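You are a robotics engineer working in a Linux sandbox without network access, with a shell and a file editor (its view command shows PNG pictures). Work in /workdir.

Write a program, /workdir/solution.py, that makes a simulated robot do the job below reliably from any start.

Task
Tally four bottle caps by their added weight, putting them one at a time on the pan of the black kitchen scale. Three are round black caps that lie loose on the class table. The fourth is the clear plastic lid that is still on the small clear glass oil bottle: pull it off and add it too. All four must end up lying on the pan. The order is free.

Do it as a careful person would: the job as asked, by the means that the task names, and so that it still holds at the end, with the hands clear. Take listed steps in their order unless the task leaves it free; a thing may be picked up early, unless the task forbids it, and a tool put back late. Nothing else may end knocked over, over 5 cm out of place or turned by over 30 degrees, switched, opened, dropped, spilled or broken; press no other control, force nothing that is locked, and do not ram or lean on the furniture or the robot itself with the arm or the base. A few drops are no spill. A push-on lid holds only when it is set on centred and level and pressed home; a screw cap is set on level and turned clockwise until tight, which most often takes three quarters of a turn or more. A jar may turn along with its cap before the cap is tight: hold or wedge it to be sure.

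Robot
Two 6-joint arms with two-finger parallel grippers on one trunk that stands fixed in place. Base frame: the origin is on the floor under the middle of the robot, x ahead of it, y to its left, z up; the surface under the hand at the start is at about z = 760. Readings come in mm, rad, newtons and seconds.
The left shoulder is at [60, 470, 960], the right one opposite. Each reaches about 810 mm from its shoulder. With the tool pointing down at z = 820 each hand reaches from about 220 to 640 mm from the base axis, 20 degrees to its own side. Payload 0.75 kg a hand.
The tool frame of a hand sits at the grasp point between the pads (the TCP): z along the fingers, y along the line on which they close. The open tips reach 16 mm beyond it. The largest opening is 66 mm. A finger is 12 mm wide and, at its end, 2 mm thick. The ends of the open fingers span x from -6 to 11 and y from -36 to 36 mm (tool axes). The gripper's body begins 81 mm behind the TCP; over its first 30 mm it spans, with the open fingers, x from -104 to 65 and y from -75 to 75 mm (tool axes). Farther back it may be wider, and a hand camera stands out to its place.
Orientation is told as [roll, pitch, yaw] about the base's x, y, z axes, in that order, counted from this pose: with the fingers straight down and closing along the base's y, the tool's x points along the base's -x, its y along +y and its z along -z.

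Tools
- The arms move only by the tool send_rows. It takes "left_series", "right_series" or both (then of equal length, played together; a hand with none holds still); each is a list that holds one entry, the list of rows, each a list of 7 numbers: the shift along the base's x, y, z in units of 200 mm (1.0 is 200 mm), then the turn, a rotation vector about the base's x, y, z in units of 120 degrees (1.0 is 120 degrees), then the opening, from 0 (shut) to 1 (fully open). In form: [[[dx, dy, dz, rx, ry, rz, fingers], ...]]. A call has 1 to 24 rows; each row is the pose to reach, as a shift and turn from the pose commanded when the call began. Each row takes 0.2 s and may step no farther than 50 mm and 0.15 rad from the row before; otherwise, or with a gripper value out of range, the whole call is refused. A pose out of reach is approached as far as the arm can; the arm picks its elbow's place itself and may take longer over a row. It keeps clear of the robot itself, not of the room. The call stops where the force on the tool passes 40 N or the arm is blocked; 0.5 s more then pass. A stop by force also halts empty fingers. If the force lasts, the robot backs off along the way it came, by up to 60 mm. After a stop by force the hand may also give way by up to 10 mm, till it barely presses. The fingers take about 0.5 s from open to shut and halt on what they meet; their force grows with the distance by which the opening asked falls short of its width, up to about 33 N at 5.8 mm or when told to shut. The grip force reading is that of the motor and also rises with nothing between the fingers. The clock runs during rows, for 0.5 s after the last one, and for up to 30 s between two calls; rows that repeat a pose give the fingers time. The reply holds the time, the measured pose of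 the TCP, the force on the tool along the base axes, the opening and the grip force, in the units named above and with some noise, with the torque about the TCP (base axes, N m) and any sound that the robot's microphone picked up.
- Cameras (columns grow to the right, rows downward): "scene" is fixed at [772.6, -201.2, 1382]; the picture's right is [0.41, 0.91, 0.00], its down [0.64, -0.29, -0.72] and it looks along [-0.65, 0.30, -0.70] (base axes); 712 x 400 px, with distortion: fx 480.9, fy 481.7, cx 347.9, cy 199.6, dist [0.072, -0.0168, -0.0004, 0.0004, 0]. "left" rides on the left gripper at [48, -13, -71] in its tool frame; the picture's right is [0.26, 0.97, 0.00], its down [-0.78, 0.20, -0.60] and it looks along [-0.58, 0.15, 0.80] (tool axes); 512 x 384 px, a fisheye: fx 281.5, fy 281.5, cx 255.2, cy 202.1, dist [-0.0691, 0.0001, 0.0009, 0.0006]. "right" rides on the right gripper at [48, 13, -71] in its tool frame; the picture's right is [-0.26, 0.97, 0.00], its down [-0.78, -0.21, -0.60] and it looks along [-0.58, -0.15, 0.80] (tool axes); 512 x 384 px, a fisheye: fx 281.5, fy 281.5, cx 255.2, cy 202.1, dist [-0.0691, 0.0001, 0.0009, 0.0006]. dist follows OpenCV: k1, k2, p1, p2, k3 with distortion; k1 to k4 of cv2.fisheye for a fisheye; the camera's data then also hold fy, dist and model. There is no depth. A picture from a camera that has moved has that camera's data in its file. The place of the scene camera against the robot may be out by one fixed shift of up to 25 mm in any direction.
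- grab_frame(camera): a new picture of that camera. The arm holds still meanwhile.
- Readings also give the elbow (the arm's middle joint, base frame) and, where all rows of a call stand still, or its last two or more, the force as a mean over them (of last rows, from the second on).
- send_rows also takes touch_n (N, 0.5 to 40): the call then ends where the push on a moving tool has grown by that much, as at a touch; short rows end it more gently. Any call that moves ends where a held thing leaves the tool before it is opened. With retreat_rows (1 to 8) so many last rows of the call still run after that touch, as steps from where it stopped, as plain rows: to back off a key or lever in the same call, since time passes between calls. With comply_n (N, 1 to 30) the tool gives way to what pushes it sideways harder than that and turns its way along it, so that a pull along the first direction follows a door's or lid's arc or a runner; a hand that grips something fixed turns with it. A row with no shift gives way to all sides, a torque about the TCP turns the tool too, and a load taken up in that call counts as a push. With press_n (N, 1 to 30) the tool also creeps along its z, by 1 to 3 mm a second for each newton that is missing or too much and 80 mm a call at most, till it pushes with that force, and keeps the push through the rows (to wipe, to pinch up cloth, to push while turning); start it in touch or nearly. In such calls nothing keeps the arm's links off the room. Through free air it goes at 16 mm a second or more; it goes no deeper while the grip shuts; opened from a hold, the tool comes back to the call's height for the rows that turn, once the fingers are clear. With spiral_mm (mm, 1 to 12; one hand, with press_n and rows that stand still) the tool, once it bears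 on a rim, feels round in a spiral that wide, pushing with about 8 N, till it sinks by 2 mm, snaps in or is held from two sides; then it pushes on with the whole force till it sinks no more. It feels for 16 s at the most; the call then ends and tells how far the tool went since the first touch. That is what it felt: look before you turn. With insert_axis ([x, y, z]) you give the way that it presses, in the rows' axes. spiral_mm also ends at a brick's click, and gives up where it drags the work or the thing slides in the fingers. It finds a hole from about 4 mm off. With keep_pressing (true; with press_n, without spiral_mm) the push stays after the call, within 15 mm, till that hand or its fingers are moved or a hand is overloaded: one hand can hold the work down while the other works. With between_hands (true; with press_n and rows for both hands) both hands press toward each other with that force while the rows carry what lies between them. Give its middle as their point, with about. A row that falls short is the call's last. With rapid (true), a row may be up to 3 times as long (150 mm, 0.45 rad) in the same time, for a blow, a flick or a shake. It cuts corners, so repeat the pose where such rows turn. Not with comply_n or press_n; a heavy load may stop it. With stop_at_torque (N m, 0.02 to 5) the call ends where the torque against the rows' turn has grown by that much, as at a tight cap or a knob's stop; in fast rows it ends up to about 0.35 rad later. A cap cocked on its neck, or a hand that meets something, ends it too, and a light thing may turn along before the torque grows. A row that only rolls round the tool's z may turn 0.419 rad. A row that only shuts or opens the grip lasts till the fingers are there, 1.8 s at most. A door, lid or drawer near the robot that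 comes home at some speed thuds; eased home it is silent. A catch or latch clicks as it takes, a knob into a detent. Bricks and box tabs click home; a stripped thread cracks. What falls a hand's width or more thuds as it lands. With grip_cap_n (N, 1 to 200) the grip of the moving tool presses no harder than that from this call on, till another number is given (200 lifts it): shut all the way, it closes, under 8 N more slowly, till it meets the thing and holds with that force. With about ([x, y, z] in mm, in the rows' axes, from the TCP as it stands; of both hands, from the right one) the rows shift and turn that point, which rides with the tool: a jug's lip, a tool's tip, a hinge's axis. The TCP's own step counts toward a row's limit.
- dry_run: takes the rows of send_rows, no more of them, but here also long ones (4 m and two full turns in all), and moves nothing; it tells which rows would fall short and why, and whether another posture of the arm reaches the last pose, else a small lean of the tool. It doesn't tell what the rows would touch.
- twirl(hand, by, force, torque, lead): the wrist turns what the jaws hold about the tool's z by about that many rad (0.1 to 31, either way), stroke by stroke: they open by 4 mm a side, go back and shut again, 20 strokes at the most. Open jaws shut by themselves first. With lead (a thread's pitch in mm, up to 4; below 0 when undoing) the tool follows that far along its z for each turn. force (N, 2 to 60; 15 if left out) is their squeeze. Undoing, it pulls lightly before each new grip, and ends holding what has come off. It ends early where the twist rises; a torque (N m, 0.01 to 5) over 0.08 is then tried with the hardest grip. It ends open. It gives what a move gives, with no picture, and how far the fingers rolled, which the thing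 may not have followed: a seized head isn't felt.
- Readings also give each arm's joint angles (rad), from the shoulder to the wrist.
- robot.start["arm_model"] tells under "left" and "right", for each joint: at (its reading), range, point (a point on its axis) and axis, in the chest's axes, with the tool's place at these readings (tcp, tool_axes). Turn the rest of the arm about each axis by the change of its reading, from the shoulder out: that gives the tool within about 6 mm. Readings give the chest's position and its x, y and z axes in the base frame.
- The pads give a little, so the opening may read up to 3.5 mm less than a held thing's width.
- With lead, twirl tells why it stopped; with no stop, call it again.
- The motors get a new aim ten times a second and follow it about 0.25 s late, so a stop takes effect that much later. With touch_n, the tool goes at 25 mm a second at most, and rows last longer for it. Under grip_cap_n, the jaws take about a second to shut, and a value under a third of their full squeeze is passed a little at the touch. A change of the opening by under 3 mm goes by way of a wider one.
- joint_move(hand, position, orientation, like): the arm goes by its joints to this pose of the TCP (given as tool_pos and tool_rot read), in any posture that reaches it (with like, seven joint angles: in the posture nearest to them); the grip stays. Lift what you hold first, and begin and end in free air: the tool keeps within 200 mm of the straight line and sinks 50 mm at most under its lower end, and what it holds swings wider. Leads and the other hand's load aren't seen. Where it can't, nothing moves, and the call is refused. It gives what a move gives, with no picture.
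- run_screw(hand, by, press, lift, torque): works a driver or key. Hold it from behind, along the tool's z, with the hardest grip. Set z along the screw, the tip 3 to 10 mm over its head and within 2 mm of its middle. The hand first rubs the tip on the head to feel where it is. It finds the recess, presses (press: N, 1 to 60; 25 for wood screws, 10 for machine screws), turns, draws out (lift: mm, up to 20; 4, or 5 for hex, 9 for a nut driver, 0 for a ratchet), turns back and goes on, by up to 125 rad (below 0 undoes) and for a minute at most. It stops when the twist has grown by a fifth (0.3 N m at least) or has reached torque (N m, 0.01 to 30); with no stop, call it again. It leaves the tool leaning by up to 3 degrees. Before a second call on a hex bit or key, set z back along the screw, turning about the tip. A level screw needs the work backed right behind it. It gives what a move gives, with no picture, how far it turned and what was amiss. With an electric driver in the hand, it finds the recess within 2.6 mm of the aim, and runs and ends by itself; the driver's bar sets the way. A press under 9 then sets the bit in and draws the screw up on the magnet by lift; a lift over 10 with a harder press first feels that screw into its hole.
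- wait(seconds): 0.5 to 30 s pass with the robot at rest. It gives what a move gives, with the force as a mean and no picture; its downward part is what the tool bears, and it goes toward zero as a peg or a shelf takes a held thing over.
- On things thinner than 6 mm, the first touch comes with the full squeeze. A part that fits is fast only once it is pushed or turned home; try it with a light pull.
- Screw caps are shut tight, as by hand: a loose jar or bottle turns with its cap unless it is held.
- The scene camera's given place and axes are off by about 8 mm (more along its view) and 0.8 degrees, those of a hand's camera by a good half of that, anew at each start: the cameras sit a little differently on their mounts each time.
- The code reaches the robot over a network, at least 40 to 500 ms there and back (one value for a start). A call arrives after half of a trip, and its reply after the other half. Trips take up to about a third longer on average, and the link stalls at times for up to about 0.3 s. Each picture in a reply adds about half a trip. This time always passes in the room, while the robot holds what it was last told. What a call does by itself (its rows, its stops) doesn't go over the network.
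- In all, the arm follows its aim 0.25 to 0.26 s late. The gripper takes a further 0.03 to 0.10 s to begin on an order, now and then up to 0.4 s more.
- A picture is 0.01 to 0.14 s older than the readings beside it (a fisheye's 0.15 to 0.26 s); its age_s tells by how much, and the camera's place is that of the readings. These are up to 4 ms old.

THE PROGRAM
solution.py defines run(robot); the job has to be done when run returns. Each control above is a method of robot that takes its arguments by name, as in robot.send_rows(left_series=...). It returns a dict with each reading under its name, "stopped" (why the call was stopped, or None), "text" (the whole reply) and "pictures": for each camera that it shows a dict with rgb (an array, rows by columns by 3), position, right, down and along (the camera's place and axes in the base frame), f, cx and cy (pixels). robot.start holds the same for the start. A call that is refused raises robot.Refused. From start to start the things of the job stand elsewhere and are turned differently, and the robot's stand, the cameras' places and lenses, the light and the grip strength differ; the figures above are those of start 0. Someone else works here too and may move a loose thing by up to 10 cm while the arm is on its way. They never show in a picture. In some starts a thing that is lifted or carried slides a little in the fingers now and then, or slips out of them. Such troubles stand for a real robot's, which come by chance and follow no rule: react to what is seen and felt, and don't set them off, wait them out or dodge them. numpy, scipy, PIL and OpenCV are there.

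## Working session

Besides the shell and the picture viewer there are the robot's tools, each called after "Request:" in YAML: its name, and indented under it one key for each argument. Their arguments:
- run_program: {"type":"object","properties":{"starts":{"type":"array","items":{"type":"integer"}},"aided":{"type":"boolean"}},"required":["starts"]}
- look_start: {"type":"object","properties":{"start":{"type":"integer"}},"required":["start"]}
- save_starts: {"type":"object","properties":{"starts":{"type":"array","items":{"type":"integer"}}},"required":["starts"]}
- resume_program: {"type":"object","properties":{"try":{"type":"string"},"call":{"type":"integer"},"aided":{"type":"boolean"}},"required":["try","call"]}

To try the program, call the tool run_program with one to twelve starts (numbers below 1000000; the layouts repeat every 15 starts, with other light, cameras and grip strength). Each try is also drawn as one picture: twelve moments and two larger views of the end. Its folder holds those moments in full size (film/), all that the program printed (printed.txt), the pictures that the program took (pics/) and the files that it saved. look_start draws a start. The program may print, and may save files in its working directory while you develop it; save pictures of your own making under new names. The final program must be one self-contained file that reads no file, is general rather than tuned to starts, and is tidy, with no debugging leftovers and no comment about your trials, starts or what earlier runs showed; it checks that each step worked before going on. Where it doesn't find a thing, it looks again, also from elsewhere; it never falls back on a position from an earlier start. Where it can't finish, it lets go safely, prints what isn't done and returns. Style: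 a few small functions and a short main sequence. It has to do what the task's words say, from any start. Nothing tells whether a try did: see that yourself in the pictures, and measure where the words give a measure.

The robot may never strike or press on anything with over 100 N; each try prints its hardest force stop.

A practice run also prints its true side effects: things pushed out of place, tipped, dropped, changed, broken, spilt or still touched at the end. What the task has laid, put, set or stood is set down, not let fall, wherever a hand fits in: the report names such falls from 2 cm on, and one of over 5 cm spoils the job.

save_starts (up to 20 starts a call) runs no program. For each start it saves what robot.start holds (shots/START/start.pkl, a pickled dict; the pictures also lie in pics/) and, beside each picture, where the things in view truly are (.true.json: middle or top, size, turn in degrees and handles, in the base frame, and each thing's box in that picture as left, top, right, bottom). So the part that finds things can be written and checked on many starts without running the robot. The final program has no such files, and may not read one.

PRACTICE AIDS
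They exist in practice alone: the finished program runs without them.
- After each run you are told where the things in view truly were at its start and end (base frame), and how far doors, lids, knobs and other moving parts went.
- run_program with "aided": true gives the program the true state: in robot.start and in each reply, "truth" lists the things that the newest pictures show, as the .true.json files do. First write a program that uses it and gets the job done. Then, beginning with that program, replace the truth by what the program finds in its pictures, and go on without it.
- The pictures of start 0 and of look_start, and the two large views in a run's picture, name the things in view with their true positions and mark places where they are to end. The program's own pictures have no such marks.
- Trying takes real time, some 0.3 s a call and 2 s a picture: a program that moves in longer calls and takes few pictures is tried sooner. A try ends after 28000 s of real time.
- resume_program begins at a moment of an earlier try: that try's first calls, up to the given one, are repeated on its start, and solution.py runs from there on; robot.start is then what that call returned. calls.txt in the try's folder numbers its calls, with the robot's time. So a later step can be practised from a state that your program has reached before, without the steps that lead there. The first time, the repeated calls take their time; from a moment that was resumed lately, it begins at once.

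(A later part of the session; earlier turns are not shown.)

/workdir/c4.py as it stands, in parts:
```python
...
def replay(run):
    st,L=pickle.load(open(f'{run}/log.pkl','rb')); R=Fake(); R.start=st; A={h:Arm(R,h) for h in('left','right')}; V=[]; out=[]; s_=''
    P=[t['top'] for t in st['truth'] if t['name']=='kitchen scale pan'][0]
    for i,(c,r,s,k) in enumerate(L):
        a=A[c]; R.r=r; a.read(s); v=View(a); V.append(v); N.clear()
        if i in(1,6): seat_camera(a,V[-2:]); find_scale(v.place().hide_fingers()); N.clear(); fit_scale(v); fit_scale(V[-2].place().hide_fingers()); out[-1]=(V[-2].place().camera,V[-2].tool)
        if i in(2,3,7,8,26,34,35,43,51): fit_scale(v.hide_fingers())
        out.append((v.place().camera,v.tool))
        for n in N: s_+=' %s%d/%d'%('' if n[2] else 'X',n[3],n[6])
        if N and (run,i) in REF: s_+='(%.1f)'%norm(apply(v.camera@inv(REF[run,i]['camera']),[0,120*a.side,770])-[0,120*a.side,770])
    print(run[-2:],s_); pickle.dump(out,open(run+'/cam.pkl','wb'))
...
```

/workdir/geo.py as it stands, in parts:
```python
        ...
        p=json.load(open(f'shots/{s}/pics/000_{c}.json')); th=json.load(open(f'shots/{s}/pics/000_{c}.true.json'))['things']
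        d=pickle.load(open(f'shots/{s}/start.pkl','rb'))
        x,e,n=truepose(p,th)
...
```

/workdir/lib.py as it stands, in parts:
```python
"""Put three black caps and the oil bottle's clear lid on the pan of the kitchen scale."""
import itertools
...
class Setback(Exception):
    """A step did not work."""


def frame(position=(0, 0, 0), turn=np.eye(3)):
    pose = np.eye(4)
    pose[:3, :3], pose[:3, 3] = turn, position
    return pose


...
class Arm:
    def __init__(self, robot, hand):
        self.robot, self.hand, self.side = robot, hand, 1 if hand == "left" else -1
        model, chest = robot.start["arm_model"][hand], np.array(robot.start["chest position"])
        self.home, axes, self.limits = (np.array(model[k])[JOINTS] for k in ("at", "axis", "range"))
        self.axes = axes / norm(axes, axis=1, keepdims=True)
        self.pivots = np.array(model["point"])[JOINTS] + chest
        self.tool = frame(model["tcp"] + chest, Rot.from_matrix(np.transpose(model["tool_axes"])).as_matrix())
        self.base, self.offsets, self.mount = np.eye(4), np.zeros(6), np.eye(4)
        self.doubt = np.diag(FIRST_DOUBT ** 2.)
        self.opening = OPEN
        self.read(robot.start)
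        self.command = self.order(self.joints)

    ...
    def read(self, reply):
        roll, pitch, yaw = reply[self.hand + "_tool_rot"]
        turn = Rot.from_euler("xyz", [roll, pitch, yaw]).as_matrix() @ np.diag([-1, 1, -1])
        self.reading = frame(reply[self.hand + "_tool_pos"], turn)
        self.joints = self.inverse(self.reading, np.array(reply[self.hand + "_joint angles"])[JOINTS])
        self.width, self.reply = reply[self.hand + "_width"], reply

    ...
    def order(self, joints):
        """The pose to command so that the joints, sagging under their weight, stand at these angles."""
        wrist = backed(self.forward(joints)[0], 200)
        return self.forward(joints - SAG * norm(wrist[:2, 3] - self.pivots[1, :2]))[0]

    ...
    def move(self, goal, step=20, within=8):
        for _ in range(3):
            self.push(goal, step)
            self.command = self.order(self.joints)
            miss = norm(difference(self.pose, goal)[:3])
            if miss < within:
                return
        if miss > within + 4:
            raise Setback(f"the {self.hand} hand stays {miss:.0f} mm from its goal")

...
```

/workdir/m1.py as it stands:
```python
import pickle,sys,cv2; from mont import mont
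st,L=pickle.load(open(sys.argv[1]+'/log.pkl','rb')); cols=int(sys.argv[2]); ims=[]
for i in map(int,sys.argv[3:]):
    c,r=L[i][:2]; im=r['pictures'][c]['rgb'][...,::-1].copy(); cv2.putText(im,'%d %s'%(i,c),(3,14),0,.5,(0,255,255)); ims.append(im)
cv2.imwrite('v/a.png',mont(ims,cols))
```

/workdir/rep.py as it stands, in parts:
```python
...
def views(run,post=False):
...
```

View /workdir/v/a.png

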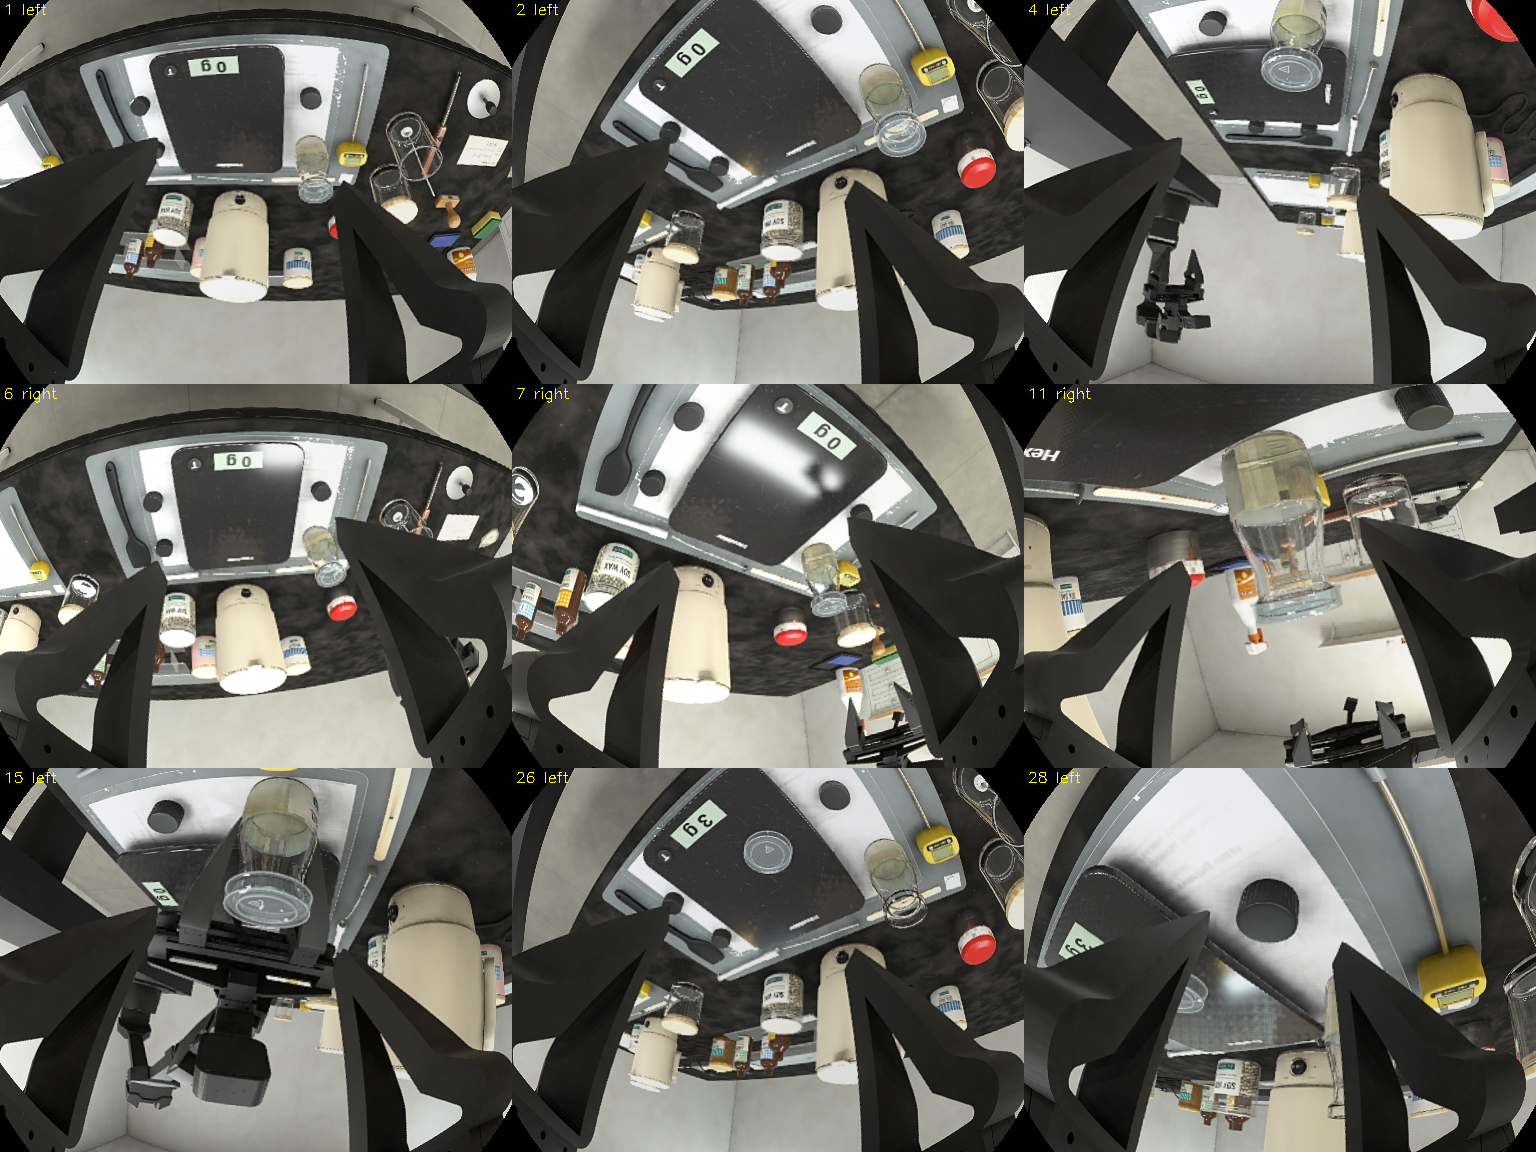

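```bash
cd /workdir && cat > core.py <<'E'
"""Put three black caps and the oil bottle's clear lid on the pan of the kitchen scale, one at a time.

Places are in mm from the middle of the pan, heights from the floor, headings and pitches in degrees.
The arms' readings are inexact, so each arm corrects them whenever its camera sees the scale.
"""
import copy
import itertools
from collections import namedtuple

import cv2
import numpy as np
from numpy.linalg import inv, norm
from scipy.spatial.transform import Rotation as Rot

# Sizes of the things. A rim is (radius, height) of a half circle: the near half, or the far one if negative.
TABLE, PAN_TOP = 762, 780
PAN_HALF, SCALE_HALF, SCALE_MIDDLE = np.array([70, 73]), np.array([110.3, 85.1]), np.array([-18, 0])
Kind = namedtuple("Kind", "name radius height grip_height grip_depth least_likeness rims")
CAP = Kind("cap", 14, 16, 10, 11, .5, ((-13.4, 15.5), (13.2, 15.5), (13.6, 0)))
LID = Kind("lid", 23.5, 10, 11, 11, .5, ((-23.6, 9.5), (23.3, 9.5), (23.5, .5)))
BOTTLE = Kind("bottle", 24.5, 94, 44, 4, .38, ((-23.6, 93.5), (23.3, 93.5), (23.5, 84.5), (24.5, 5), (23.5, 40)))
WANTED = BOTTLE, LID, CAP, CAP, CAP

# The arm: its moving joints, their play (rad), their sag (rad per mm of reach), and edges of an open finger.
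OPEN = 66
JOINTS = [0, 1, 3, 4, 5, 6]
PLAY = np.array([2.6, 18.3, 6.6, 2.0, 3.3, 3.5]) / 1e3
SAG = np.array([0, .066, 0, 0, 0, 0]) / 1e3
FINGER_EDGES = np.array([[(-1.7, 33.4, 13.2), (-16.3, 37.5, -25.5), (-1, 0, 0)],
                         [(1.0, 33.0, 15.3), (8.0, 33.0, 15.3), (0, -1, 0)],
                         [(9.1, 37.1, 13.3), (13.8, 46.5, -9.3), (1, 0, 0)],
                         [(1.5, 35.4, -4.7), (-4.7, 37.1, -21.7), (-1, 0, 0)],
                         [(2.9, 35.7, -4.4), (4.5, 36.6, -13.0), (1, 0, 0)]])

# Spreads of a correction: six joint offsets, three camera tilts, and the scale's x, y, z and yaw.
FIRST_DOUBT = np.array([.8, .6, .6, 2.5, 2, 2.5, .4, .4, .4, 0, 0, 1.5, 0])
DRIFT = np.array([.03, .03, .03, .3, .3, .3, 0, 0, 0, .3, .3, .2, .05])
NEWLY_FOUND = np.array([0, 0, 0, 0, 0, 0, 0, 0, 0, 25, 25, 0, 6])

OVERVIEWS = (290, 120, 1010, -35, 68), (240, 90, 1070, -22, 68), (270, 40, 1040, -15, 72)  # x, y, z, heading, pitch
LOOKOUTS = (((-35, 72, 290, 10), (0, 70, 240, OPEN)),  # swing, pitch, distance, opening
            ((45, 72, 270, 10), (25, 54, 220, OPEN)))
WAY_IN = (120, 30), (70, 0), (35, 0)  # back, up
TURNS = 0, -10, 10, -20, 20, -30, 30, -45, 45, -60, 60

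Thing = namedtuple("Thing", "kind place")
Grip = namedtuple("Grip", "arm kind pose swing pitch")


class Setback(Exception):
    """A step did not work."""


# ---------------------------------------------------------------- geometry

def frame(position=(0, 0, 0), turn=np.eye(3)):
    pose = np.eye(4)
    pose[:3, :3], pose[:3, 3] = turn, position
    return pose


def yawed(x, y, z, yaw):
    return frame((x, y, z), Rot.from_euler("z", yaw, degrees=True).as_matrix())


def aimed(point, heading, pitch):
    """The tool at the point, its fingers along the heading and sloping down by the pitch."""
    return frame(point, Rot.from_euler("yz", [pitch + 90, heading], degrees=True).as_matrix())


def backed(pose, back, up=0):
    return frame((0, 0, up)) @ pose @ frame((0, 0, -back))


def apply(pose, points):
    return np.asarray(points) @ pose[:3, :3].T + pose[:3, 3]


def difference(start, end):
    turn = Rot.from_matrix(end[:3, :3] @ start[:3, :3].T)
    return np.r_[end[:3, 3] - start[:3, 3], turn.as_rotvec()]


def between(start, end, step):
    shift, turn = np.split(difference(start, end), 2)
    count = int(max(norm(shift) / step, norm(turn) / .08)) + 1
    return [frame(start[:3, 3] + share * shift, Rot.from_rotvec(share * turn).as_matrix() @ start[:3, :3])
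            for share in np.arange(1, count + 1) / count]


def grid(centre, spans, steps):
    axes = [np.arange(-span, span + step / 2, step) for span, step in zip(spans, steps)]
    return centre + np.stack(np.meshgrid(*axes), -1).reshape(-1, len(axes))


def surface(places):
    return np.where((abs(places - SCALE_MIDDLE) < SCALE_HALF).all(-1), PAN_TOP, TABLE)


def finger_points(width, side):
    tip = [(x, y, 17) for x in (-2, 11) for y in (-1, 3)]
    root = [(x, y, -55) for x in (-30, 23) for y in (5, 33)]
    return (np.linspace(tip, root, 8).reshape(-1, 3) + [0, width / 2, 0]) * [1, side, 1]


def hand_points(width):
    rail, camera = grid((0, 0, -93), (24, 75, 12), (12, 15, 24)), grid((50, 0, -80), (15, 28, 12), (15, 14, 24))
    housing = grid((-80, 0, -92), (25, 24, 0), (12.5, 12, 1))
    return np.vstack([finger_points(width, -1), finger_points(width, 1), rail, camera, housing])


def rounded_box(half_x, half_y, radius, count):
    angle = np.arange(count) * 2 * np.pi / count
    ray = np.c_[np.cos(angle), np.sin(angle), 0 * angle]
    border = ray / abs(ray).max(1, keepdims=True) * [half_x, half_y, 0]
    core = np.clip(border, [radius - half_x, radius - half_y, 0], [half_x - radius, half_y - radius, 0])
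    outward = (border - core) / norm(border - core, axis=1, keepdims=True)
    return core + radius * outward, outward


def scale_outline(places):
    """Points round the scale and its display, and the way to their lighter side, for each (x, y, yaw)."""
    body, outward = rounded_box(*SCALE_HALF, 22, 90)
    display, darker = rounded_box(11.7, 29.7, 1, 30)
    points = np.vstack([body + (*SCALE_MIDDLE, PAN_TOP - 1), display + (-104, 0, PAN_TOP)])
    turns = Rot.from_euler("z", -places[:, 2:], degrees=True).as_matrix()
    return points @ turns + places[:, None] * [1, 1, 0], np.vstack([outward, -darker]) @ turns


# ---------------------------------------------------------------- arms and cameras

class Arm:
    """One arm, moved with allowance for the offsets, play and sag of its joints."""

    def __init__(self, robot, hand):
        self.robot, self.hand, self.side = robot, hand, 1 if hand == "left" else -1
        model, chest = robot.start["arm_model"][hand], np.array(robot.start["chest position"])
        self.home, axes, self.limits = (np.array(model[key])[JOINTS] for key in ("at", "axis", "range"))
        self.axes = axes / norm(axes, axis=1, keepdims=True)
        self.pivots = np.array(model["point"])[JOINTS] + chest
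        self.tool = frame(model["tcp"] + chest, Rot.from_matrix(np.transpose(model["tool_axes"])).as_matrix())
        self.offsets, self.mount, self.base = np.zeros(6), np.eye(4), np.eye(4)
        self.doubt, self.has_bearings = np.diag(FIRST_DOUBT ** 2), False
        self.opening, self.resting_poses, self.heard_pop = OPEN, [], False
        self.read(robot.start)
        self.command = self.order(self.joints)

    def forward(self, joints):
        """The tool's pose and Jacobian."""
        chain, axes, pivots = np.eye(4), [], []
        turns = Rot.from_rotvec(self.axes * (joints - self.home)[:, None]).as_matrix()
        for axis, pivot, turn in zip(self.axes, self.pivots, turns):
            axes.append(chain[:3, :3] @ axis)
            pivots.append(apply(chain, pivot))
            chain = chain @ frame(pivot - turn @ pivot, turn)
        pose = chain @ self.tool
        return pose, np.hstack([np.cross(axes, pose[:3, 3] - pivots), axes]).T

    def inverse(self, goal, joints):
        for _ in range(30):
            pose, jacobian = self.forward(joints)
            step = np.linalg.lstsq(jacobian, difference(pose, goal), rcond=2e-5)[0]
            if abs(step).max() < 1e-4:
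                break
            joints = joints + step * min(1, .3 / abs(step).max())
        return joints

    def read(self, reply):
        turn = Rot.from_euler("xyz", reply[self.hand + "_tool_rot"]).as_matrix() @ np.diag([-1, 1, -1])
        self.reading = frame(reply[self.hand + "_tool_pos"], turn)
        self.joints = self.inverse(self.reading, np.array(reply[self.hand + "_joint angles"])[JOINTS])
        self.width = reply[self.hand + "_width"]
        self.heard_pop |= "pop" in reply["text"]

    @property
    def pose(self):
        return self.base @ self.forward(self.joints + self.offsets)[0]

    def corrected(self, change):
        tilt = frame(turn=Rot.from_rotvec(change[6:9], degrees=True).as_matrix())
        return self.offsets + np.radians(change[:6]), tilt @ self.mount, yawed(*change[9:]) @ self.base

    def order(self, joints):
        """The pose to command so that the joints, sagging under their weight, stand at these angles."""
        wrist = backed(self.forward(joints)[0], 200)
        return self.forward(joints - SAG * norm(wrist[:2, 3] - self.pivots[1, :2]))[0]

    def aimed(self, point, swing, pitch):
        """The tool at the point, heading away from the shoulder but swung inward."""
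        x, y, _ = point - apply(self.base, self.pivots[1])
        return aimed(point, np.degrees(np.arctan2(y, x)) - swing * self.side, pitch)

    def reaches(self, goal):
        """Whether the pose is within the joints' ranges, with neither elbow nor wrist straight."""
        goal = inv(self.base) @ goal
        if norm(backed(goal, 200)[:3, 3] - self.pivots[1]) > 595:
            return False
        joints = self.inverse(goal, self.home) - self.offsets
        return abs(joints[4]) > .25 and (np.clip(joints, *self.limits.T) == joints).all()

    def send(self, poses):
        for first in range(0, len(poses), 24):
            part = poses[first:first + 24]
            rows = [difference(self.command, pose) / np.repeat([200, np.radians(120)], 3) for pose in part]
            series = [[[*row.tolist(), self.opening / OPEN] for row in rows]]
            reply = self.robot.send_rows(**{self.hand + "_series": series})
            self.read(reply)
            if reply["stopped"]:
                self.command = self.order(self.joints)
                raise Setback(f"the {self.hand} hand was stopped: {reply['stopped']}")
            self.command = part[-1]

    def push(self, goal, step):
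        """Go straight toward the goal, leading each joint by its play until it is there."""
        joints, path = self.joints + self.offsets, []
        for pose in between(self.pose, goal, step):
            before, joints = joints, self.inverse(inv(self.base) @ pose, joints)
            path.append(joints + PLAY * np.clip((joints - before) / .0005, -1, 1))
        self.send([self.order(each - self.offsets) for each in path + [path[-1], path[-1], joints]])

    def move(self, goal, step=30, within=20):
        for _ in range(3):
            self.push(goal, step)
            self.command = self.order(self.joints)
            miss = norm(difference(self.pose, goal)[:3])
            if miss < within:
                return
        if miss > within + 4:
            raise Setback(f"the {self.hand} hand stays {miss:.0f} mm from its goal")

    def grip(self, opening):
        self.opening = opening
        self.send([self.command] * 2)

    def park(self):
        self.move(self.base @ aimed((250, 270 * self.side, 1010), -25 * self.side, 80))


class View:
    """A new picture from an arm's camera."""

    def __init__(self, arm):
        self.arm, self.joints, self.width = arm, arm.joints, arm.width
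        self.lens = lens = arm.robot.grab_frame(camera=arm.hand)["pictures"][arm.hand]
        axes = np.transpose([lens["right"], lens["down"], lens["along"]])
        self.seat = inv(arm.reading) @ frame(lens["position"], axes)
        self.grey = cv2.GaussianBlur(lens["rgb"].mean(2, dtype="f4"), (0, 0), .8) + 8
        self.place()

    def place(self, change=0 * DRIFT):
        offsets, mount, base = self.arm.corrected(change)
        self.tool = base @ self.arm.forward(self.joints + offsets)[0]
        self.camera = self.tool @ mount @ self.seat
        return self

    def pixels(self, points):
        lens, ray = self.lens, apply(inv(self.camera), points)
        radius = np.hypot(ray[..., :1], ray[..., 1:2]) + 1e-6
        angle = np.arctan2(radius, ray[..., 2:])
        bent = angle * np.polyval([*lens["dist"][::-1], 1], angle ** 2)
        return ray[..., :2] / radius * bent * [lens["f"], lens["fy"]] + [lens["cx"], lens["cy"]]

    def hide_fingers(self):
        rows, columns = np.indices(self.grey.shape)
        self.grey[np.hypot(columns - self.lens["cx"], rows - self.lens["cy"]) > 262] = np.nan
        for side in (-1, 1):
            finger = apply(self.tool, finger_points(self.width, side))
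            cv2.fillConvexPoly(self.grey, cv2.convexHull(self.pixels(finger).astype("i4")), np.nan)
        return self

    def search(self, outline, places, reach):
        """The place at which the outline best parts dark from light, and how well (up to 1)."""
        scores = []
        for part in np.array_split(places, len(places) // 2000 + 1):
            points, lighter = outline(part)
            light, dark = (sample(self.grey, self.pixels(points + way * lighter)) for way in (reach, -reach))
            scores.extend(np.nan_to_num(np.tanh(4 * np.log(light / dark))).mean(-1))
        return places[np.argmax(scores)], max(scores)

    def edges(self, points, lighter, window):
        """The points with an edge close by in the picture, its pixels, and the way across it."""
        pixels = self.pixels(points)
        across = (self.pixels(points + np.cross([0, 0, 1], lighter)) - pixels)[:, ::-1] * [1, -1]
        across *= np.sign(((self.pixels(points + lighter) - pixels) * across).sum(1, keepdims=True))
        across /= norm(across, axis=1, keepdims=True)
        steps = np.arange(-window - 1, window + 1.1, .25)
        profile = sample(self.grey, pixels[:, None] + across[:, None] * steps[:, None])
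        rise = profile[:, 8:] - profile[:, :-8]
        offset = steps[4:-4][rise.argmax(1)]
        seen = (rise.max(1) > 10) & (abs(offset) < window)
        return points[seen], (pixels + across * (offset[:, None] + .6))[seen], across[seen]

    def misfit(self, points, pixels, across):
        return ((self.pixels(points) - pixels) * across).sum(1)

    def likeness(self, kind, places):
        """How well edges run along all rims of such a thing if it stands at each place (0 to 1)."""
        down, right = np.gradient(np.log(self.grey))
        doubled = np.nan_to_num((right + 1j * down) ** 2 * (1 / (right ** 2 + down ** 2 + 1e-4)))
        field = cv2.GaussianBlur(np.dstack([doubled.real, doubled.imag]).astype("f4"), (0, 0), .9)
        radii, heights = np.transpose(kind.rims)[..., None]
        spokes, scores = np.r_[0, np.exp(1j * np.linspace(-1.6, 1.6, 15))], []
        for part in np.array_split(places[:, None, None], len(places) // 4000 + 1):
            facing = np.exp(1j * np.angle((self.camera[:2, 3] - part) @ [1, 1j]))
            rims = part @ [1, 1j] + facing * radii * spokes
            pixels = self.pixels(np.stack(np.broadcast_arrays(rims.real, rims.imag, surface(part) + heights), -1))
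            rim, chord = pixels[..., 2:-1, :], pixels[..., 3:, :] - pixels[..., 1:-2, :]
            edge = np.sqrt(np.nan_to_num(sample(field, rim)) @ [1, -1j])
            along, across = ((edge * (way @ [1, 1j])).real for way in (chord, rim - pixels[..., :1, :]))
            match = abs(edge) ** 2 / (1 + (9 * along / (across + 1e-9)) ** 4)
            scores.append(np.sqrt(match.mean(2)).mean(1) ** 2)
        return np.concatenate(scores)


def sample(image, pixels):
    flat = pixels.reshape(len(pixels), -1, 2).astype("f4")
    values = cv2.remap(image, flat, None, cv2.INTER_LINEAR, borderValue=np.nan)
    return values.reshape(pixels.shape[:-1] + image.shape[2:])


# ---------------------------------------------------------------- finding the scale

def seat_camera(views):
    """Find how the camera sits on the hand from where the open fingers show."""
    view = copy.copy(views[0])
    view.grey = np.mean([each.grey for each in views], 0)
    edge = np.linspace(FINGER_EDGES[:, 0], FINGER_EDGES[:, 1], 8).reshape(-1, 3)
    lighter = np.tile(FINGER_EDGES[:, 2], (8, 1))
    points = apply(view.tool, np.vstack([edge, edge * [1, -1, 1]]))
    lighter = np.vstack([lighter, lighter * [1, -1, 1]]) @ view.tool[:3, :3].T
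    shift = np.zeros(3)
    for spans, steps, reach in ((10, 10, 22), (1, 1, 2), 1.2), ((1.5, 1.5, 3), (.25, .25, .5), .4):
        shift, score = view.search(lambda shifts: (points - shifts[:, None] @ view.camera[:3, :3].T, lighter),
                                   grid(shift, spans, steps), reach)
    if score < .35:
        raise Setback(f"the {view.arm.hand} camera does not make out its fingers")
    view.arm.mount = view.arm.mount @ frame(view.seat[:3, :3] @ shift)


def slopes(measure, change):
    value = measure(change)
    return value, np.array([measure(change + nudge) - value for nudge in np.eye(len(change)) / 100]) * 100


def rough_fit(view, points, lighter, spread):
    """Narrow down the correction by keeping the trials that best part dark from light."""
    change, random = 0 * DRIFT, np.random.default_rng(0)
    for reach in 9, 8, 6, 5, 4, 3, 2:
        pairs = np.array([points + reach * lighter, points - reach * lighter])
        pixels, rates = slopes(lambda trial: view.place(trial).pixels(pairs), change)
        trials = random.multivariate_normal(0 * change, spread, 3000)
        grey = sample(view.grey, pixels + np.tensordot(trials, rates, 1))
        best = trials[np.argsort(-np.nansum(np.tanh(2 * np.log(grey[:, 0] / grey[:, 1])), 1))[:50]]
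        change, spread = change + best.mean(0), 1.5 * np.cov(best.T)
    return change


def fit_scale(view):
    """Correct the arm's readings by the scale's outline, if that shows about where it should."""
    arm = view.arm
    (points,), (lighter,) = scale_outline(np.zeros((1, 3)))
    wall_shows = (((view.place().camera[:3, 3] - points) * lighter).sum(1) > 15) & (points[:, 2] < PAN_TOP)
    points, lighter = points[~wall_shows], lighter[~wall_shows]
    prior = inv(arm.doubt + np.diag(DRIFT ** 2))
    change = rough_fit(view, points, lighter, arm.doubt + np.diag((4 * DRIFT) ** 2))
    for window in 3, 3, 2, 2, 2:
        edges = view.place(change).edges(points, lighter, window)
        misfit, rates = slopes(lambda trial: view.place(trial).misfit(*edges), change)
        weighted = rates / (1 + misfit ** 2)
        doubt = inv(prior + weighted @ rates.T)
        change = change - doubt @ (weighted @ misfit + prior @ change)
    fits = (abs(misfit) < 1).sum() >= 45 and change @ prior @ change < 40
    if fits:
        (arm.offsets, arm.mount, arm.base), arm.doubt = arm.corrected(change), doubt
    view.place()
    return fits


def find_scale(view):
    """Search the whole table for the scale and, if it is found, count the arm's places from there."""
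    arm = view.arm
    base, doubt = arm.base, arm.doubt
    ahead = apply(base, (420, 0, 0)) * [1, 1, 0]
    (x, y, yaw), score = view.search(scale_outline, grid(ahead, (200, 250, 60), (8, 8, 6)), 8)
    arm.base, arm.doubt = inv(yawed(x, y, 0, yaw)) @ base, doubt + np.diag(NEWLY_FOUND ** 2)
    found = score > .5 and fit_scale(view)
    if not found:
        arm.base, arm.doubt = base, doubt
    return found


def get_bearings(arm):
    """Look at the table from several places, and find the fingers and the scale in the pictures."""
    arm.opening, views = OPEN, []
    for x, y, z, heading, pitch in OVERVIEWS:
        arm.move(aimed((x, y * arm.side, z), heading * arm.side, pitch))
        views.append(View(arm))
    seat_camera(views)
    arm.has_bearings = any(find_scale(view.place().hide_fingers()) for view in reversed(views))
    if not arm.has_bearings:
        raise Setback(f"the {arm.hand} camera does not find the scale")


# ---------------------------------------------------------------- finding the things

def look_round(arm, lookouts):
    """Views of the scale and its surroundings."""
    if not arm.has_bearings:
        get_bearings(arm)
    for swing, pitch, distance, arm.opening in lookouts:
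        arm.move(arm.aimed((*SCALE_MIDDLE, PAN_TOP), swing, pitch) @ frame((36, 0, -distance)))
        view = View(arm).hide_fingers()
        if fit_scale(view) or find_scale(view):
            yield view
    arm.park()


def pick_out(places, scores):
    """The wanted things that show in two views at least, none overlapping another."""
    things = []
    for kind in WANTED:
        merit = np.sort(scores[kind], 0)[-2:].mean(0)
        for other in things:
            merit[norm(places - other.place, axis=1) < kind.radius + other.kind.radius - 4] = 0
        if merit.max() > kind.least_likeness:
            things.append(Thing(kind, places[merit.argmax()]))
    return things


def survey(arms):
    """Find the bottle, the caps and the lid if it lies loose. Look from elsewhere if one is missing."""
    places = grid(0, (190, 240), (2, 2))
    scores = {kind: [np.zeros(len(places))] * 2 for kind in WANTED}
    for lookouts in LOOKOUTS:
        for view in [view for arm in arms for view in look_round(arm, lookouts)]:
            for kind in scores:
                chart = view.likeness(kind, places).reshape(241, -1)
                scores[kind].append(cv2.dilate(chart, None).ravel())
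        things = pick_out(places, scores)
        if len(things) == len(WANTED):
            break
    return things


def sight(arm, thing):
    """How far the thing stands from where it was seen."""
    view = View(arm).hide_fingers()
    fit_scale(view)
    shifts = grid(0, (12, 12), (.5, .5))
    scores = view.likeness(thing.kind, thing.place + shifts)
    if scores.max() < thing.kind.least_likeness or abs(shifts[scores.argmax()]).max() > 10:
        raise Setback(f"the {thing.kind.name} is not where it was seen")
    return frame((*shifts[scores.argmax()], 0))


def on_pan(thing):
    return (abs(thing.place) + thing.kind.radius < PAN_HALF).all()


# ---------------------------------------------------------------- handling

def opening_for(kind):
    return min(2 * kind.radius + 19, OPEN)


def clearance(points, target, others):
    """How far the points keep from the other things, from the scale's side and from the unknown beyond it."""
    gaps = [max(target[0], SCALE_MIDDLE[0] + SCALE_HALF[0]) + 40 - points[:, 0]]
    if surface(target[:2]) == TABLE:
        gaps.append(np.maximum((abs(points[:, :2] - SCALE_MIDDLE) - SCALE_HALF).max(1), points[:, 2] - PAN_TOP))
    for kind, place in others:
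        above = points[:, 2] - surface(place) - kind.height
        gaps.append(np.maximum(norm(points[:, :2] - place, axis=1) - kind.radius, above))
    return np.min(gaps)


def plan(arms, kind, targets, swing, pitches, others):
    """The first grip at one of the targets that is within reach and has room all along its way."""
    hand = hand_points(opening_for(kind))
    for room, arm, target, pitch, turn in itertools.product((6, 1), arms, np.array(targets), pitches, TURNS):
        pose = arm.aimed(target, swing + turn, pitch) @ frame((-2, 0, -kind.grip_depth))
        way = [backed(pose, back) for back in range(0, 81, 20)]
        if arm.resting_poses:
            way += between(arm.pose, backed(pose, 0, arm.pose[2, 3] - pose[2, 3]), 20)
        points = np.vstack([apply(each, hand) for each in way])
        if clearance(points, target, others) > room and all(map(arm.reaches, way)):
            return Grip(arm, kind, pose, swing + turn, pitch)
    raise Setback(f"there is no room or reach to handle the {kind.name}")


def check_held(grip):
    if abs(grip.arm.width + 2 - 2 * grip.kind.radius) > 4:
        raise Setback(f"the {grip.kind.name} is not in the {grip.arm.hand} hand")


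def take(grip, watcher, thing):
    """Bring the hand in by stages, each aimed anew at the thing through the watcher's camera, and shut it."""
    arm, pose = grip.arm, grip.pose
    arm.opening = opening_for(grip.kind)
    for back, up in WAY_IN:
        arm.move(backed(pose, back, up), 20, 3)
        pose = sight(watcher, thing) @ grip.pose
    arm.move(pose, 8, 3)
    arm.resting_poses = [pose]
    arm.grip(0)
    check_held(grip)


def let_go(arm):
    """Lower what the hand holds to its newest resting pose, open the fingers, back away and park."""
    if arm.resting_poses and arm.width > 8:
        rest = arm.resting_poses.pop()
        height = arm.pose[2, 3] - rest[2, 3]
        if height > 12:
            arm.move(backed(rest, 0, height), 20, 3)
        arm.move(rest, 6, 5)
    if arm.opening == 0:
        arm.resting_poses = []
        arm.grip(min(arm.width + 19, OPEN))
    pose = arm.pose
    if pose[2, 3] < TABLE + 150:
        arm.move(backed(pose, 80), 10)
        arm.move(backed(pose, 120, 50))
    arm.park()


def put_on_pan(grip, others):
    """Set the held thing down on a free spot of the pan, near a corner if it can."""
    arm, kind = grip.arm, grip.kind
    spots = sorted(grid(0, (35, 35), (17.5, 17.5)), key=lambda spot: (-norm(spot), norm(spot - arm.pose[:2, 3])))
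    targets = [(*spot, PAN_TOP + kind.grip_height + 2) for spot in spots
               if all(norm(spot - other.place) > kind.radius + other.kind.radius + 8 for other in others)]
    check_held(grip)
    arm.resting_poses.append(plan([arm], kind, targets, grip.swing, [grip.pitch], others).pose)
    let_go(arm)


def pick_up(arms, thing, others):
    """Lift a loose cap or lid just high enough to pass over what lies on the pan."""
    floor = surface(thing.place)
    grip = plan(arms, thing.kind, [(*thing.place, floor + thing.kind.grip_height)], 0, (70, 60, 50), others)
    take(grip, grip.arm, thing)
    grip.arm.move(backed(grip.arm.pose, 0, PAN_TOP + CAP.height + 7 - floor), 10, 5)
    return grip


def pull_lid(arms, bottle, others):
    """Hold the bottle with the farther hand and pull its lid off with the nearer one."""
    puller, holder = arms
    floor = surface(bottle.place)
    hold = plan([holder], BOTTLE, [(*bottle.place, floor + BOTTLE.grip_height)], 20, (35, 40, 45), others)
    grip = plan([puller], LID, [(*bottle.place, floor + BOTTLE.height - LID.height / 2)], 65, [50], others)
    puller.move(backed(grip.pose, *WAY_IN[0]))
    take(hold, puller, bottle)
    take(grip, puller, bottle)
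    start = puller.pose
    for lift in 30, 45, 65:
        puller.push(backed(start, 0, lift), 4)
        check_held(hold)
        check_held(grip)
        if puller.pose[2, 3] - start[2, 3] > (22 if puller.heard_pop or holder.heard_pop else 55):
            let_go(holder)
            return grip
    raise Setback("the lid does not come off")


def weigh(arms, thing, things):
    """Put the thing on the pan; of the bottle, its lid."""
    arms = sorted(arms, key=lambda arm: -arm.side * thing.place[1])
    others = [other for other in things if other is not thing]
    if thing.kind is BOTTLE:
        put_on_pan(pull_lid(arms, thing, others), things)
    else:
        put_on_pan(pick_up(arms, thing, others), others)


def next_thing(things, setbacks):
    """What to handle next: the lid first, but something else after three setbacks in a row."""
    kinds = [thing.kind for thing in things]
    waiting = [thing for thing in things if (LID not in kinds if thing.kind is BOTTLE else not on_pan(thing))]
    if BOTTLE not in kinds or not waiting:
        raise Setback("not all things are in sight")
    return waiting[setbacks // 3 % len(waiting)]


def run(robot):
    arms = Arm(robot, "left"), Arm(robot, "right")
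    weighed, setbacks = [], 0
    for rounds_left in reversed(range(16)):
        try:
            for arm in sorted(arms, key=lambda arm: -arm.pose[2, 3]):
                let_go(arm)
            things = survey(arms)
            weighed = [thing.kind for thing in things if thing.kind is not BOTTLE and on_pan(thing)]
            if len(weighed) == 4 or not rounds_left:
                break
            weigh(arms, next_thing(things, setbacks), things)
            setbacks = 0
        except (Setback, robot.Refused) as trouble:
            print(f"Setback: {trouble}.")
            setbacks += 1
    if len(weighed) == 4:
        print("Done: the three caps and the lid lie on the pan.")
    else:
        print(f"Not done: {3 - weighed.count(CAP)} cap(s) and {1 - weighed.count(LID)} lid not seen on the pan.")
E
cp dev.py dev_v1.py
cat > dev.py <<'E'


import pickle, traceback, sys
np.set_printoptions(precision=1, suppress=True, linewidth=200)
LOG, TRUE, ARMS, SEEN = [], {}, {}, {}
def note(*a):
    line = ' '.join(str(round(float(x), 2) if isinstance(x, (float, np.floating)) else x) for x in a)
    open('notes.txt', 'a').write('[%d %s] ' % (len(LOG) - 1, TRUE.get('t')) + line + '\n')
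NAMES = {'cap': 'bottle cap', 'lid': 'plastic lid', 'bottle': 'oil bottle'}
def absorb(tr):
    new = {}
    for t in tr or []: new.setdefault(t['name'], []).append(t)
    TRUE.update(new)
def true_at(name):
    if 'kitchen scale pan' not in TRUE: return []
    P = TRUE['kitchen scale pan'][0]['top']
    return [np.r_[np.array(t['centre']) - [P[0], P[1], 0], t.get('tilt', 0)] for t in TRUE.get(NAMES.get(name, name), [])]
def err(kind, place):
    return min((place - t[:2] for t in true_at(kind.name)), key=norm, default='')
class Spy:
    def __init__(s, robot): s.robot, s.start, s.Refused, s.last = robot, robot.start, robot.Refused, robot.start; absorb(s.start.get('truth'))
    def grab_frame(s, camera):
        r = s.robot.grab_frame(camera=camera); absorb(r.get('truth')); a = ARMS.get(camera)
        LOG.append((camera, r, s.last, a and dict(base=a.base, offsets=a.offsets, mount=a.mount, doubt=a.doubt))); return r
    def send_rows(s, **k):
        s.last = r = s.robot.send_rows(**k); TRUE['t'] = r['time']; h = next(iter(k))[:-7]
        odd = [l for l in r['text'].split('\n') if not l.startswith(('left_', 'right_', 'chest', 'time', 'left joints', 'right joints'))]
        if odd or r['stopped']: note('  !!', h, r['stopped'], odd, r[h + '_width'], r[h + '_force'])
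        for a in ARMS.values():
            if a.opening == 0 and r[a.hand + '_grasp_force'] < 15: note('  loose', a.hand, r[a.hand + '_grasp_force'], r[a.hand + '_width'])
        return r
def _pick_out(L, ret):
    s = ''
    for kind in L['scores']:
        merit = np.sort(L['scores'][kind], 0)[-2:].mean(0); P = L['places']
        for t in ret:
            if t.kind is kind: s += ' %s %s %.2f e%s' % (kind.name, t.place, merit[norm(P - t.place, axis=1).argmin()], err(kind, t.place))
        for t in ret: merit[norm(P - t.place, axis=1) < kind.radius + t.kind.radius - 4] = 0
        s += ' (next %s %.2f %s) |' % (kind.name, merit.max(), P[merit.argmax()])
    note('SURVEY', len(L['scores'][CAP]) - 2, s)
def _fit(L, ret):
    v = L['view']; i = [k for k, x in enumerate(LOG) if x[1]['pictures'][x[0]] is v.lens][0]; SEEN[i] = (v.camera, v.tool)
    n = int((abs(L['misfit']) < 1).sum())
    if n > 30 or sys._getframe(3).f_code.co_name != 'sight': note('   fit', L['arm'].hand, ret, n, L['change'] @ L['prior'] @ L['change'], L['change'])
WATCH = {
    Arm.__init__: lambda L, r: ARMS.update({L['hand']: L['self']}),
    seat_camera: lambda L, r: note('mount', L['view'].arm.mount[:3, 3], L['score']),
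    find_scale: lambda L, r: note('find', r, L['x'], L['y'], L['yaw'], L['score']),
    fit_scale: _fit, pick_out: _pick_out,
    sight: lambda L, r: note(' sight', L['thing'].kind.name, L['scores'].max(), r[:2, 3], 'e', err(L['thing'].kind, L['thing'].place + r[:2, 3])),
    plan: lambda L, r: note('plan', r.arm.hand, r.kind.name, L['target'], r.swing, r.pitch, 'room', clearance(L['points'], L['target'], L['others'])),
    take: lambda L, r: note('took', L['grip'].kind.name, L['arm'].width, difference(L['pose'], L['arm'].pose)[:3]),
    pull_lid: lambda L, r: note('pulled', L['lift'], L['puller'].pose[2, 3] - L['start'][2, 3], L['puller'].width),
}
CODES = {f.__code__: w for f, w in WATCH.items()}
def _returned(code, offset, value): CODES[code](sys._getframe(1).f_locals, value)
_M = sys.monitoring
if _M.get_tool(4) is None: _M.use_tool_id(4, 'dev')
_M.register_callback(4, _M.events.PY_RETURN, _returned)
for _c in CODES: _M.set_local_events(4, _c, _M.events.PY_RETURN)
def _setback(s, *a):
    L = sys._getframe(1).f_locals; note('SETBACK', *a, *([L['scores'].max(), L['shifts'][L['scores'].argmax()], true_at(L['thing'].kind.name)] if 'shifts' in L else []))
Setback.__init__ = _setback
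main = run
def run(robot):
    LOG.clear(); TRUE.clear(); SEEN.clear()
    try: main(Spy(robot))
    except Exception: print(traceback.format_exc()[-500:]); note(traceback.format_exc())
    finally: note('end'); pickle.dump((robot.start, LOG), open('log.pkl', 'wb')); pickle.dump(SEEN, open('cam.pkl', 'wb'))
E
cat > p1.py <<'E'
# offline planner check over all layouts
import pickle,json,time; from core import *
np.set_printoptions(precision=2,suppress=True,linewidth=190)
class R: pass
for s in range(15):
    r=R(); r.start=pickle.load(open(f'shots/{s}/start.pkl','rb')); T=json.load(open(f'shots/{s}/pics/000_scene.true.json'))['things']
    P=[t['top'] for t in T if t['name']=='kitchen scale pan'][0]; P=np.array(P[:2]); B=[np.array(t['centre'][:2])-P for t in T if t['name']=='oil bottle'][0]
    A=Arm(r,'left'),Arm(r,'right')
    for a in A: a.base=frame((*-P,0))
    things=[Thing(BOTTLE,B)]+[Thing(CAP,np.array(c)) for c in((-48,120),(-48,-120),(42,-120))]; out=f'{s} {P} {B}'; t0=time.time()
    def show(g): q=g.arm.inverse(inv(g.arm.base)@g.pose,g.arm.home); return f' {g.arm.hand[0]}{g.swing}/{g.pitch}'+(f'(q1 {q[1]:.2f} q4 {q[4]:.2f})' if g.kind is BOTTLE else '')
    def put(g,lift,others):
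        a=g.arm; a.joints=a.inverse(inv(a.base)@backed(g.pose,0,lift),a.home); a.resting_poses=[1]
        spots=sorted(grid(0,(35,35),(17.5,17.5)),key=lambda spot:(-norm(spot),norm(spot-a.pose[:2,3])))
        tg=[(*spot,PAN_TOP+g.kind.grip_height+2) for spot in spots if all(norm(spot-o.place)>g.kind.radius+o.kind.radius+8 for o in others)]
        d=plan([a],g.kind,tg,g.swing,[g.pitch],others); a.resting_poses=[]; p=apply(d.pose,(2,0,11))[:2].round(); return Thing(g.kind,p),f'>{p.astype(int)}'+show(d)
    try:
        out+=show(plan([A[1]],BOTTLE,[(*B,806)],20,(35,40,45),things[1:])); g=plan([A[0]],LID,[(*B,851)],65,[50],things[1:]); out+=show(g)
        t,o=put(g,30,things); things.append(t); out+=o
        for k in(1,2,3):
            c=things[k]; oth=[x for x in things if x is not c]; g=plan(sorted(A,key=lambda a:-a.side*c.place[1]),CAP,[(*c.place,772)],0,(70,60,50),oth); things[k],o=put(g,41,oth); out+=' |'+show(g)+o
    except Setback as e: out+=' '+str(e)
    print(out,'%.1fs'%(time.time()-t0))
E
python p1.py
```

```text
0 [398. -20.] [ 42. 125.] r20/35(q1 0.97 q4 0.38) l45/50>[ 35 -35] l15/50 | l0/70>[-35  35] l0/70 | r0/70>[-35 -35] r0/70 | r0/70>[35 35] r0/70 0.1s
1 [398. -20.] [ 42. 125.] r20/35(q1 0.97 q4 0.38) l45/50>[ 35 -35] l15/50 | l0/70>[-35  35] l0/70 | r0/70>[-35 -35] r0/70 | r0/70>[35 35] r0/70 0.1s
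2 [398. -20.] [ 42. 125.] r20/35(q1 0.97 q4 0.38) l45/50>[ 35 -35] l15/50 | l0/70>[-35  35] l0/70 | r0/70>[-35 -35] r0/70 | r0/70>[35 35] r0/70 0.2s
3 [448.  30.] [ 42. 125.] there is no room or reach to handle the bottle 0.0s
4 [448.  30.] [ 42. 125.] there is no room or reach to handle the bottle 0.0s
5 [398. -20.] [ 42. 125.] r20/35(q1 0.97 q4 0.38) l45/50>[ 35 -35] l15/50 | l0/70>[-35  35] l0/70 | r0/70>[-35 -35] r0/70 | r0/70>[35 35] r0/70 0.2s
6 [398. -20.] [ 42. 125.] r20/35(q1 0.97 q4 0.38) l45/50>[ 35 -35] l15/50 | l0/70>[-35  35] l0/70 | r0/70>[-35 -35] r0/70 | r0/70>[35 35] r0/70 0.2s
7 [398. -70.] [ 65. 125.] r20/35(q1 0.88 q4 0.37) l20/50>[35 35] l-25/50 | l0/70>[-35  35] l0/70 | r0/70>[-35 -35] r0/70 | r0/70>[ 35 -35] r0/70 0.1s
8 [448. -20.] [ 45. 128.] r20/35(q1 1.10 q4 0.44) l45/50>[-35  35] l15/50 | l0/70>[35 35] l-60/70 | r0/70>[-35 -35] r0/70 | r0/70>[ 35 -35] r0/70 0.2s
9 [398.  30.] [ 42. 125.] r20/35(q1 1.14 q4 0.47) l45/50>[ 35 -35] l15/50 | l0/70>[-35  35] l0/70 | r0/70>[-35 -35] r0/70 | r0/70>[35 35] r0/70 0.2s
10 [398. -20.] [ 42. 125.] r20/35(q1 0.97 q4 0.38) l45/50>[ 35 -35] l15/50 | l0/70>[-35  35] l0/70 | r0/70>[-35 -35] r0/70 | r0/70>[35 35] r0/70 0.2s
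11 [398. -20.] [ 42. 125.] r20/35(q1 0.97 q4 0.38) l45/50>[ 35 -35] l15/50 | l0/70>[-35  35] l0/70 | r0/70>[-35 -35] r0/70 | r0/70>[35 35] r0/70 0.2s
12 [398. -20.] [ 42. 125.] r20/35(q1 0.97 q4 0.38) l45/50>[ 35 -35] l15/50 | l0/70>[-35  35] l0/70 | r0/70>[-35 -35] r0/70 | r0/70>[35 35] r0/70 0.2s
13 [398. -20.] [ 42. 125.] r20/35(q1 0.97 q4 0.38) l45/50>[ 35 -35] l15/50 | l0/70>[-35  35] l0/70 | r0/70>[-35 -35] r0/70 | r0/70>[35 35] r0/70 0.1s
14 [448.  30.] [ 42. 125.] there is no room or reach to handle the bottle 0.0s
```

```bash
cd /workdir && cat > p2.py <<'E'
import pickle,json,time; from core import *
class R: pass
r=R(); r.start=pickle.load(open(f'shots/3/start.pkl','rb')); a=Arm(r,'right'); a.base=frame((-448,-30,0)); print(a.limits.tolist(), a.pivots[1])
for z in(806,815):
  for pitch in(25,30,35,40,45):
    s=''
    for sw in(0,10,20,30):
        g=a.aimed(np.array((42,125,z)),sw,pitch)@frame((-2,0,-4)); G=inv(a.base)@g; d=norm(backed(G,200)[:3,3]-a.pivots[1]); q=a.inverse(G,a.home)
        s+=' | sw%d d%.0f q1 %.2f q2 %.2f q4 %.2f'%(sw,d,q[1],q[2],q[4])
    print(z,pitch,s,'room %.0f'%clearance(apply(g,hand_points(66)),np.array((42,125,z)),[]))
E
python p2.py; grep -h -B1 -A3 "swing" runs/009_start{29,33,34}/notes.txt runs/006_start4/notes.txt 2>/dev/null | cut -c1-250; grep -c "heard: pop" runs/00[89]*/notes.txt; grep -h '!!' runs/00[89]*/notes.txt | grep -v "\['heard: pop'\]" | cut -c1-260
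```

```text
[[-3.05433, 3.05433], [-1.81514, 1.22173], [0.03491, 3.10669], [-3.05433, 3.05433], [-1.8326, 2.19911], [-3.05433, 3.05433]] [  59.9 -469.8  960.2]
806 25  | sw0 d578 q1 1.19 q2 0.80 q4 0.01 | sw10 d582 q1 1.21 q2 0.76 q4 0.21 | sw20 d593 q1 1.28 q2 0.61 q4 0.44 | sw30 d610 q1 1.50 q2 0.17 q4 0.73 room -1
806 30  | sw0 d585 q1 1.20 q2 0.72 q4 0.17 | sw10 d588 q1 1.23 q2 0.67 q4 0.29 | sw20 d599 q1 1.31 q2 0.50 q4 0.50 | sw30 d615 q1 1.33 q2 0.46 q4 0.67 room 7
806 35  | sw0 d594 q1 1.24 q2 0.59 q4 0.35 | sw10 d597 q1 1.27 q2 0.54 q4 0.43 | sw20 d606 q1 1.44 q2 0.18 q4 0.69 | sw30 d621 q1 1.34 q2 0.39 q4 0.74 room 16
806 40  | sw0 d604 q1 1.34 q2 0.34 q4 0.59 | sw10 d607 q1 1.28 q2 0.46 q4 0.56 | sw20 d616 q1 1.54 q2 -0.06 q4 0.88 | sw30 d629 q1 1.48 q2 0.05 q4 0.93 room 19
806 45  | sw0 d616 q1 1.51 q2 -0.05 q4 0.90 | sw10 d618 q1 1.44 q2 0.09 q4 0.85 | sw20 d626 q1 1.37 q2 0.23 q4 0.84 | sw30 d639 q1 1.29 q2 0.40 q4 0.85 room 19
815 25  | sw0 d577 q1 1.17 q2 0.81 q4 0.02 | sw10 d581 q1 1.19 q2 0.77 q4 0.22 | sw20 d592 q1 1.26 q2 0.62 q4 0.44 | sw30 d609 q1 1.47 q2 0.20 q4 0.70 room 8
815 30  | sw0 d584 q1 1.18 q2 0.73 q4 0.19 | sw10 d588 q1 1.21 q2 0.68 q4 0.29 | sw20 d598 q1 1.29 q2 0.51 q4 0.51 | sw30 d614 q1 1.48 q2 0.12 q4 0.80 room 16
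815 35  | sw0 d593 q1 1.22 q2 0.60 q4 0.36 | sw10 d596 q1 1.25 q2 0.54 q4 0.44 | sw20 d606 q1 1.42 q2 0.20 q4 0.70 | sw30 d621 q1 1.35 q2 0.34 q4 0.77 room 20
815 40  | sw0 d604 q1 1.32 q2 0.35 q4 0.60 | sw10 d607 q1 1.39 q2 0.21 q4 0.69 | sw20 d615 q1 1.53 q2 -0.08 q4 0.91 | sw30 d629 q1 1.49 q2 0.01 q4 0.96 room 19
815 45  | sw0 d616 q1 1.40 q2 0.19 q4 0.70 | sw10 d618 q1 1.44 q2 0.06 q4 0.87 | sw20 d626 q1 1.25 q2 0.46 q4 0.75 | sw30 d639 q1 1.28 q2 0.38 q4 0.87 room 19
[9 33.2] scale right [6. 6. 2.] 0.63 fit 86 0.5 [ 0.2 -0.5  0.9 -2.1 -0.1  0.5 -0.8  3.3 -0.2  0.4]
[9 33.2] swing 20
[13 45.8]   !! right None ['right hand out of reach, approached as far as the arm can: row 1 (row 1: joint 2 at its end (1 is at the shoulder); short by 10.0 mm and 0.017 rad)'] 66.0 [-13.6, -12.0, 6.0]
[14 47.5] hold 46.9 [0. 0.]
[18 56.7] lid 45.4 [array([ 40., 127., 851.,   0.])]
runs/008_start21/notes.txt:1
runs/008_start22/notes.txt:1
runs/009_start23/notes.txt:1
runs/009_start24/notes.txt:1
runs/009_start25/notes.txt:1
runs/009_start26/notes.txt:0
runs/009_start27/notes.txt:1
runs/009_start28/notes.txt:1
runs/009_start29/notes.txt:1
runs/009_start30/notes.txt:1
runs/009_start31/notes.txt:1
runs/009_start32/notes.txt:1
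[13 45.8]   !! right None ['right hand out of reach, approached as far as the arm can: row 1 (row 1: joint 2 at its end (1 is at the shoulder); short by 10.0 mm and 0.017 rad)'] 66.0 [-13.6, -12.0, 6.0]
[20 61.5]   !! right None ['right hand out of reach, approached as far as the arm can: row 1 (row 1: joint 2 at its end (1 is at the shoulder); short by 10.0 mm and 0.017 rad)'] 46.9 [17.8, 19.5, 2.4]
```

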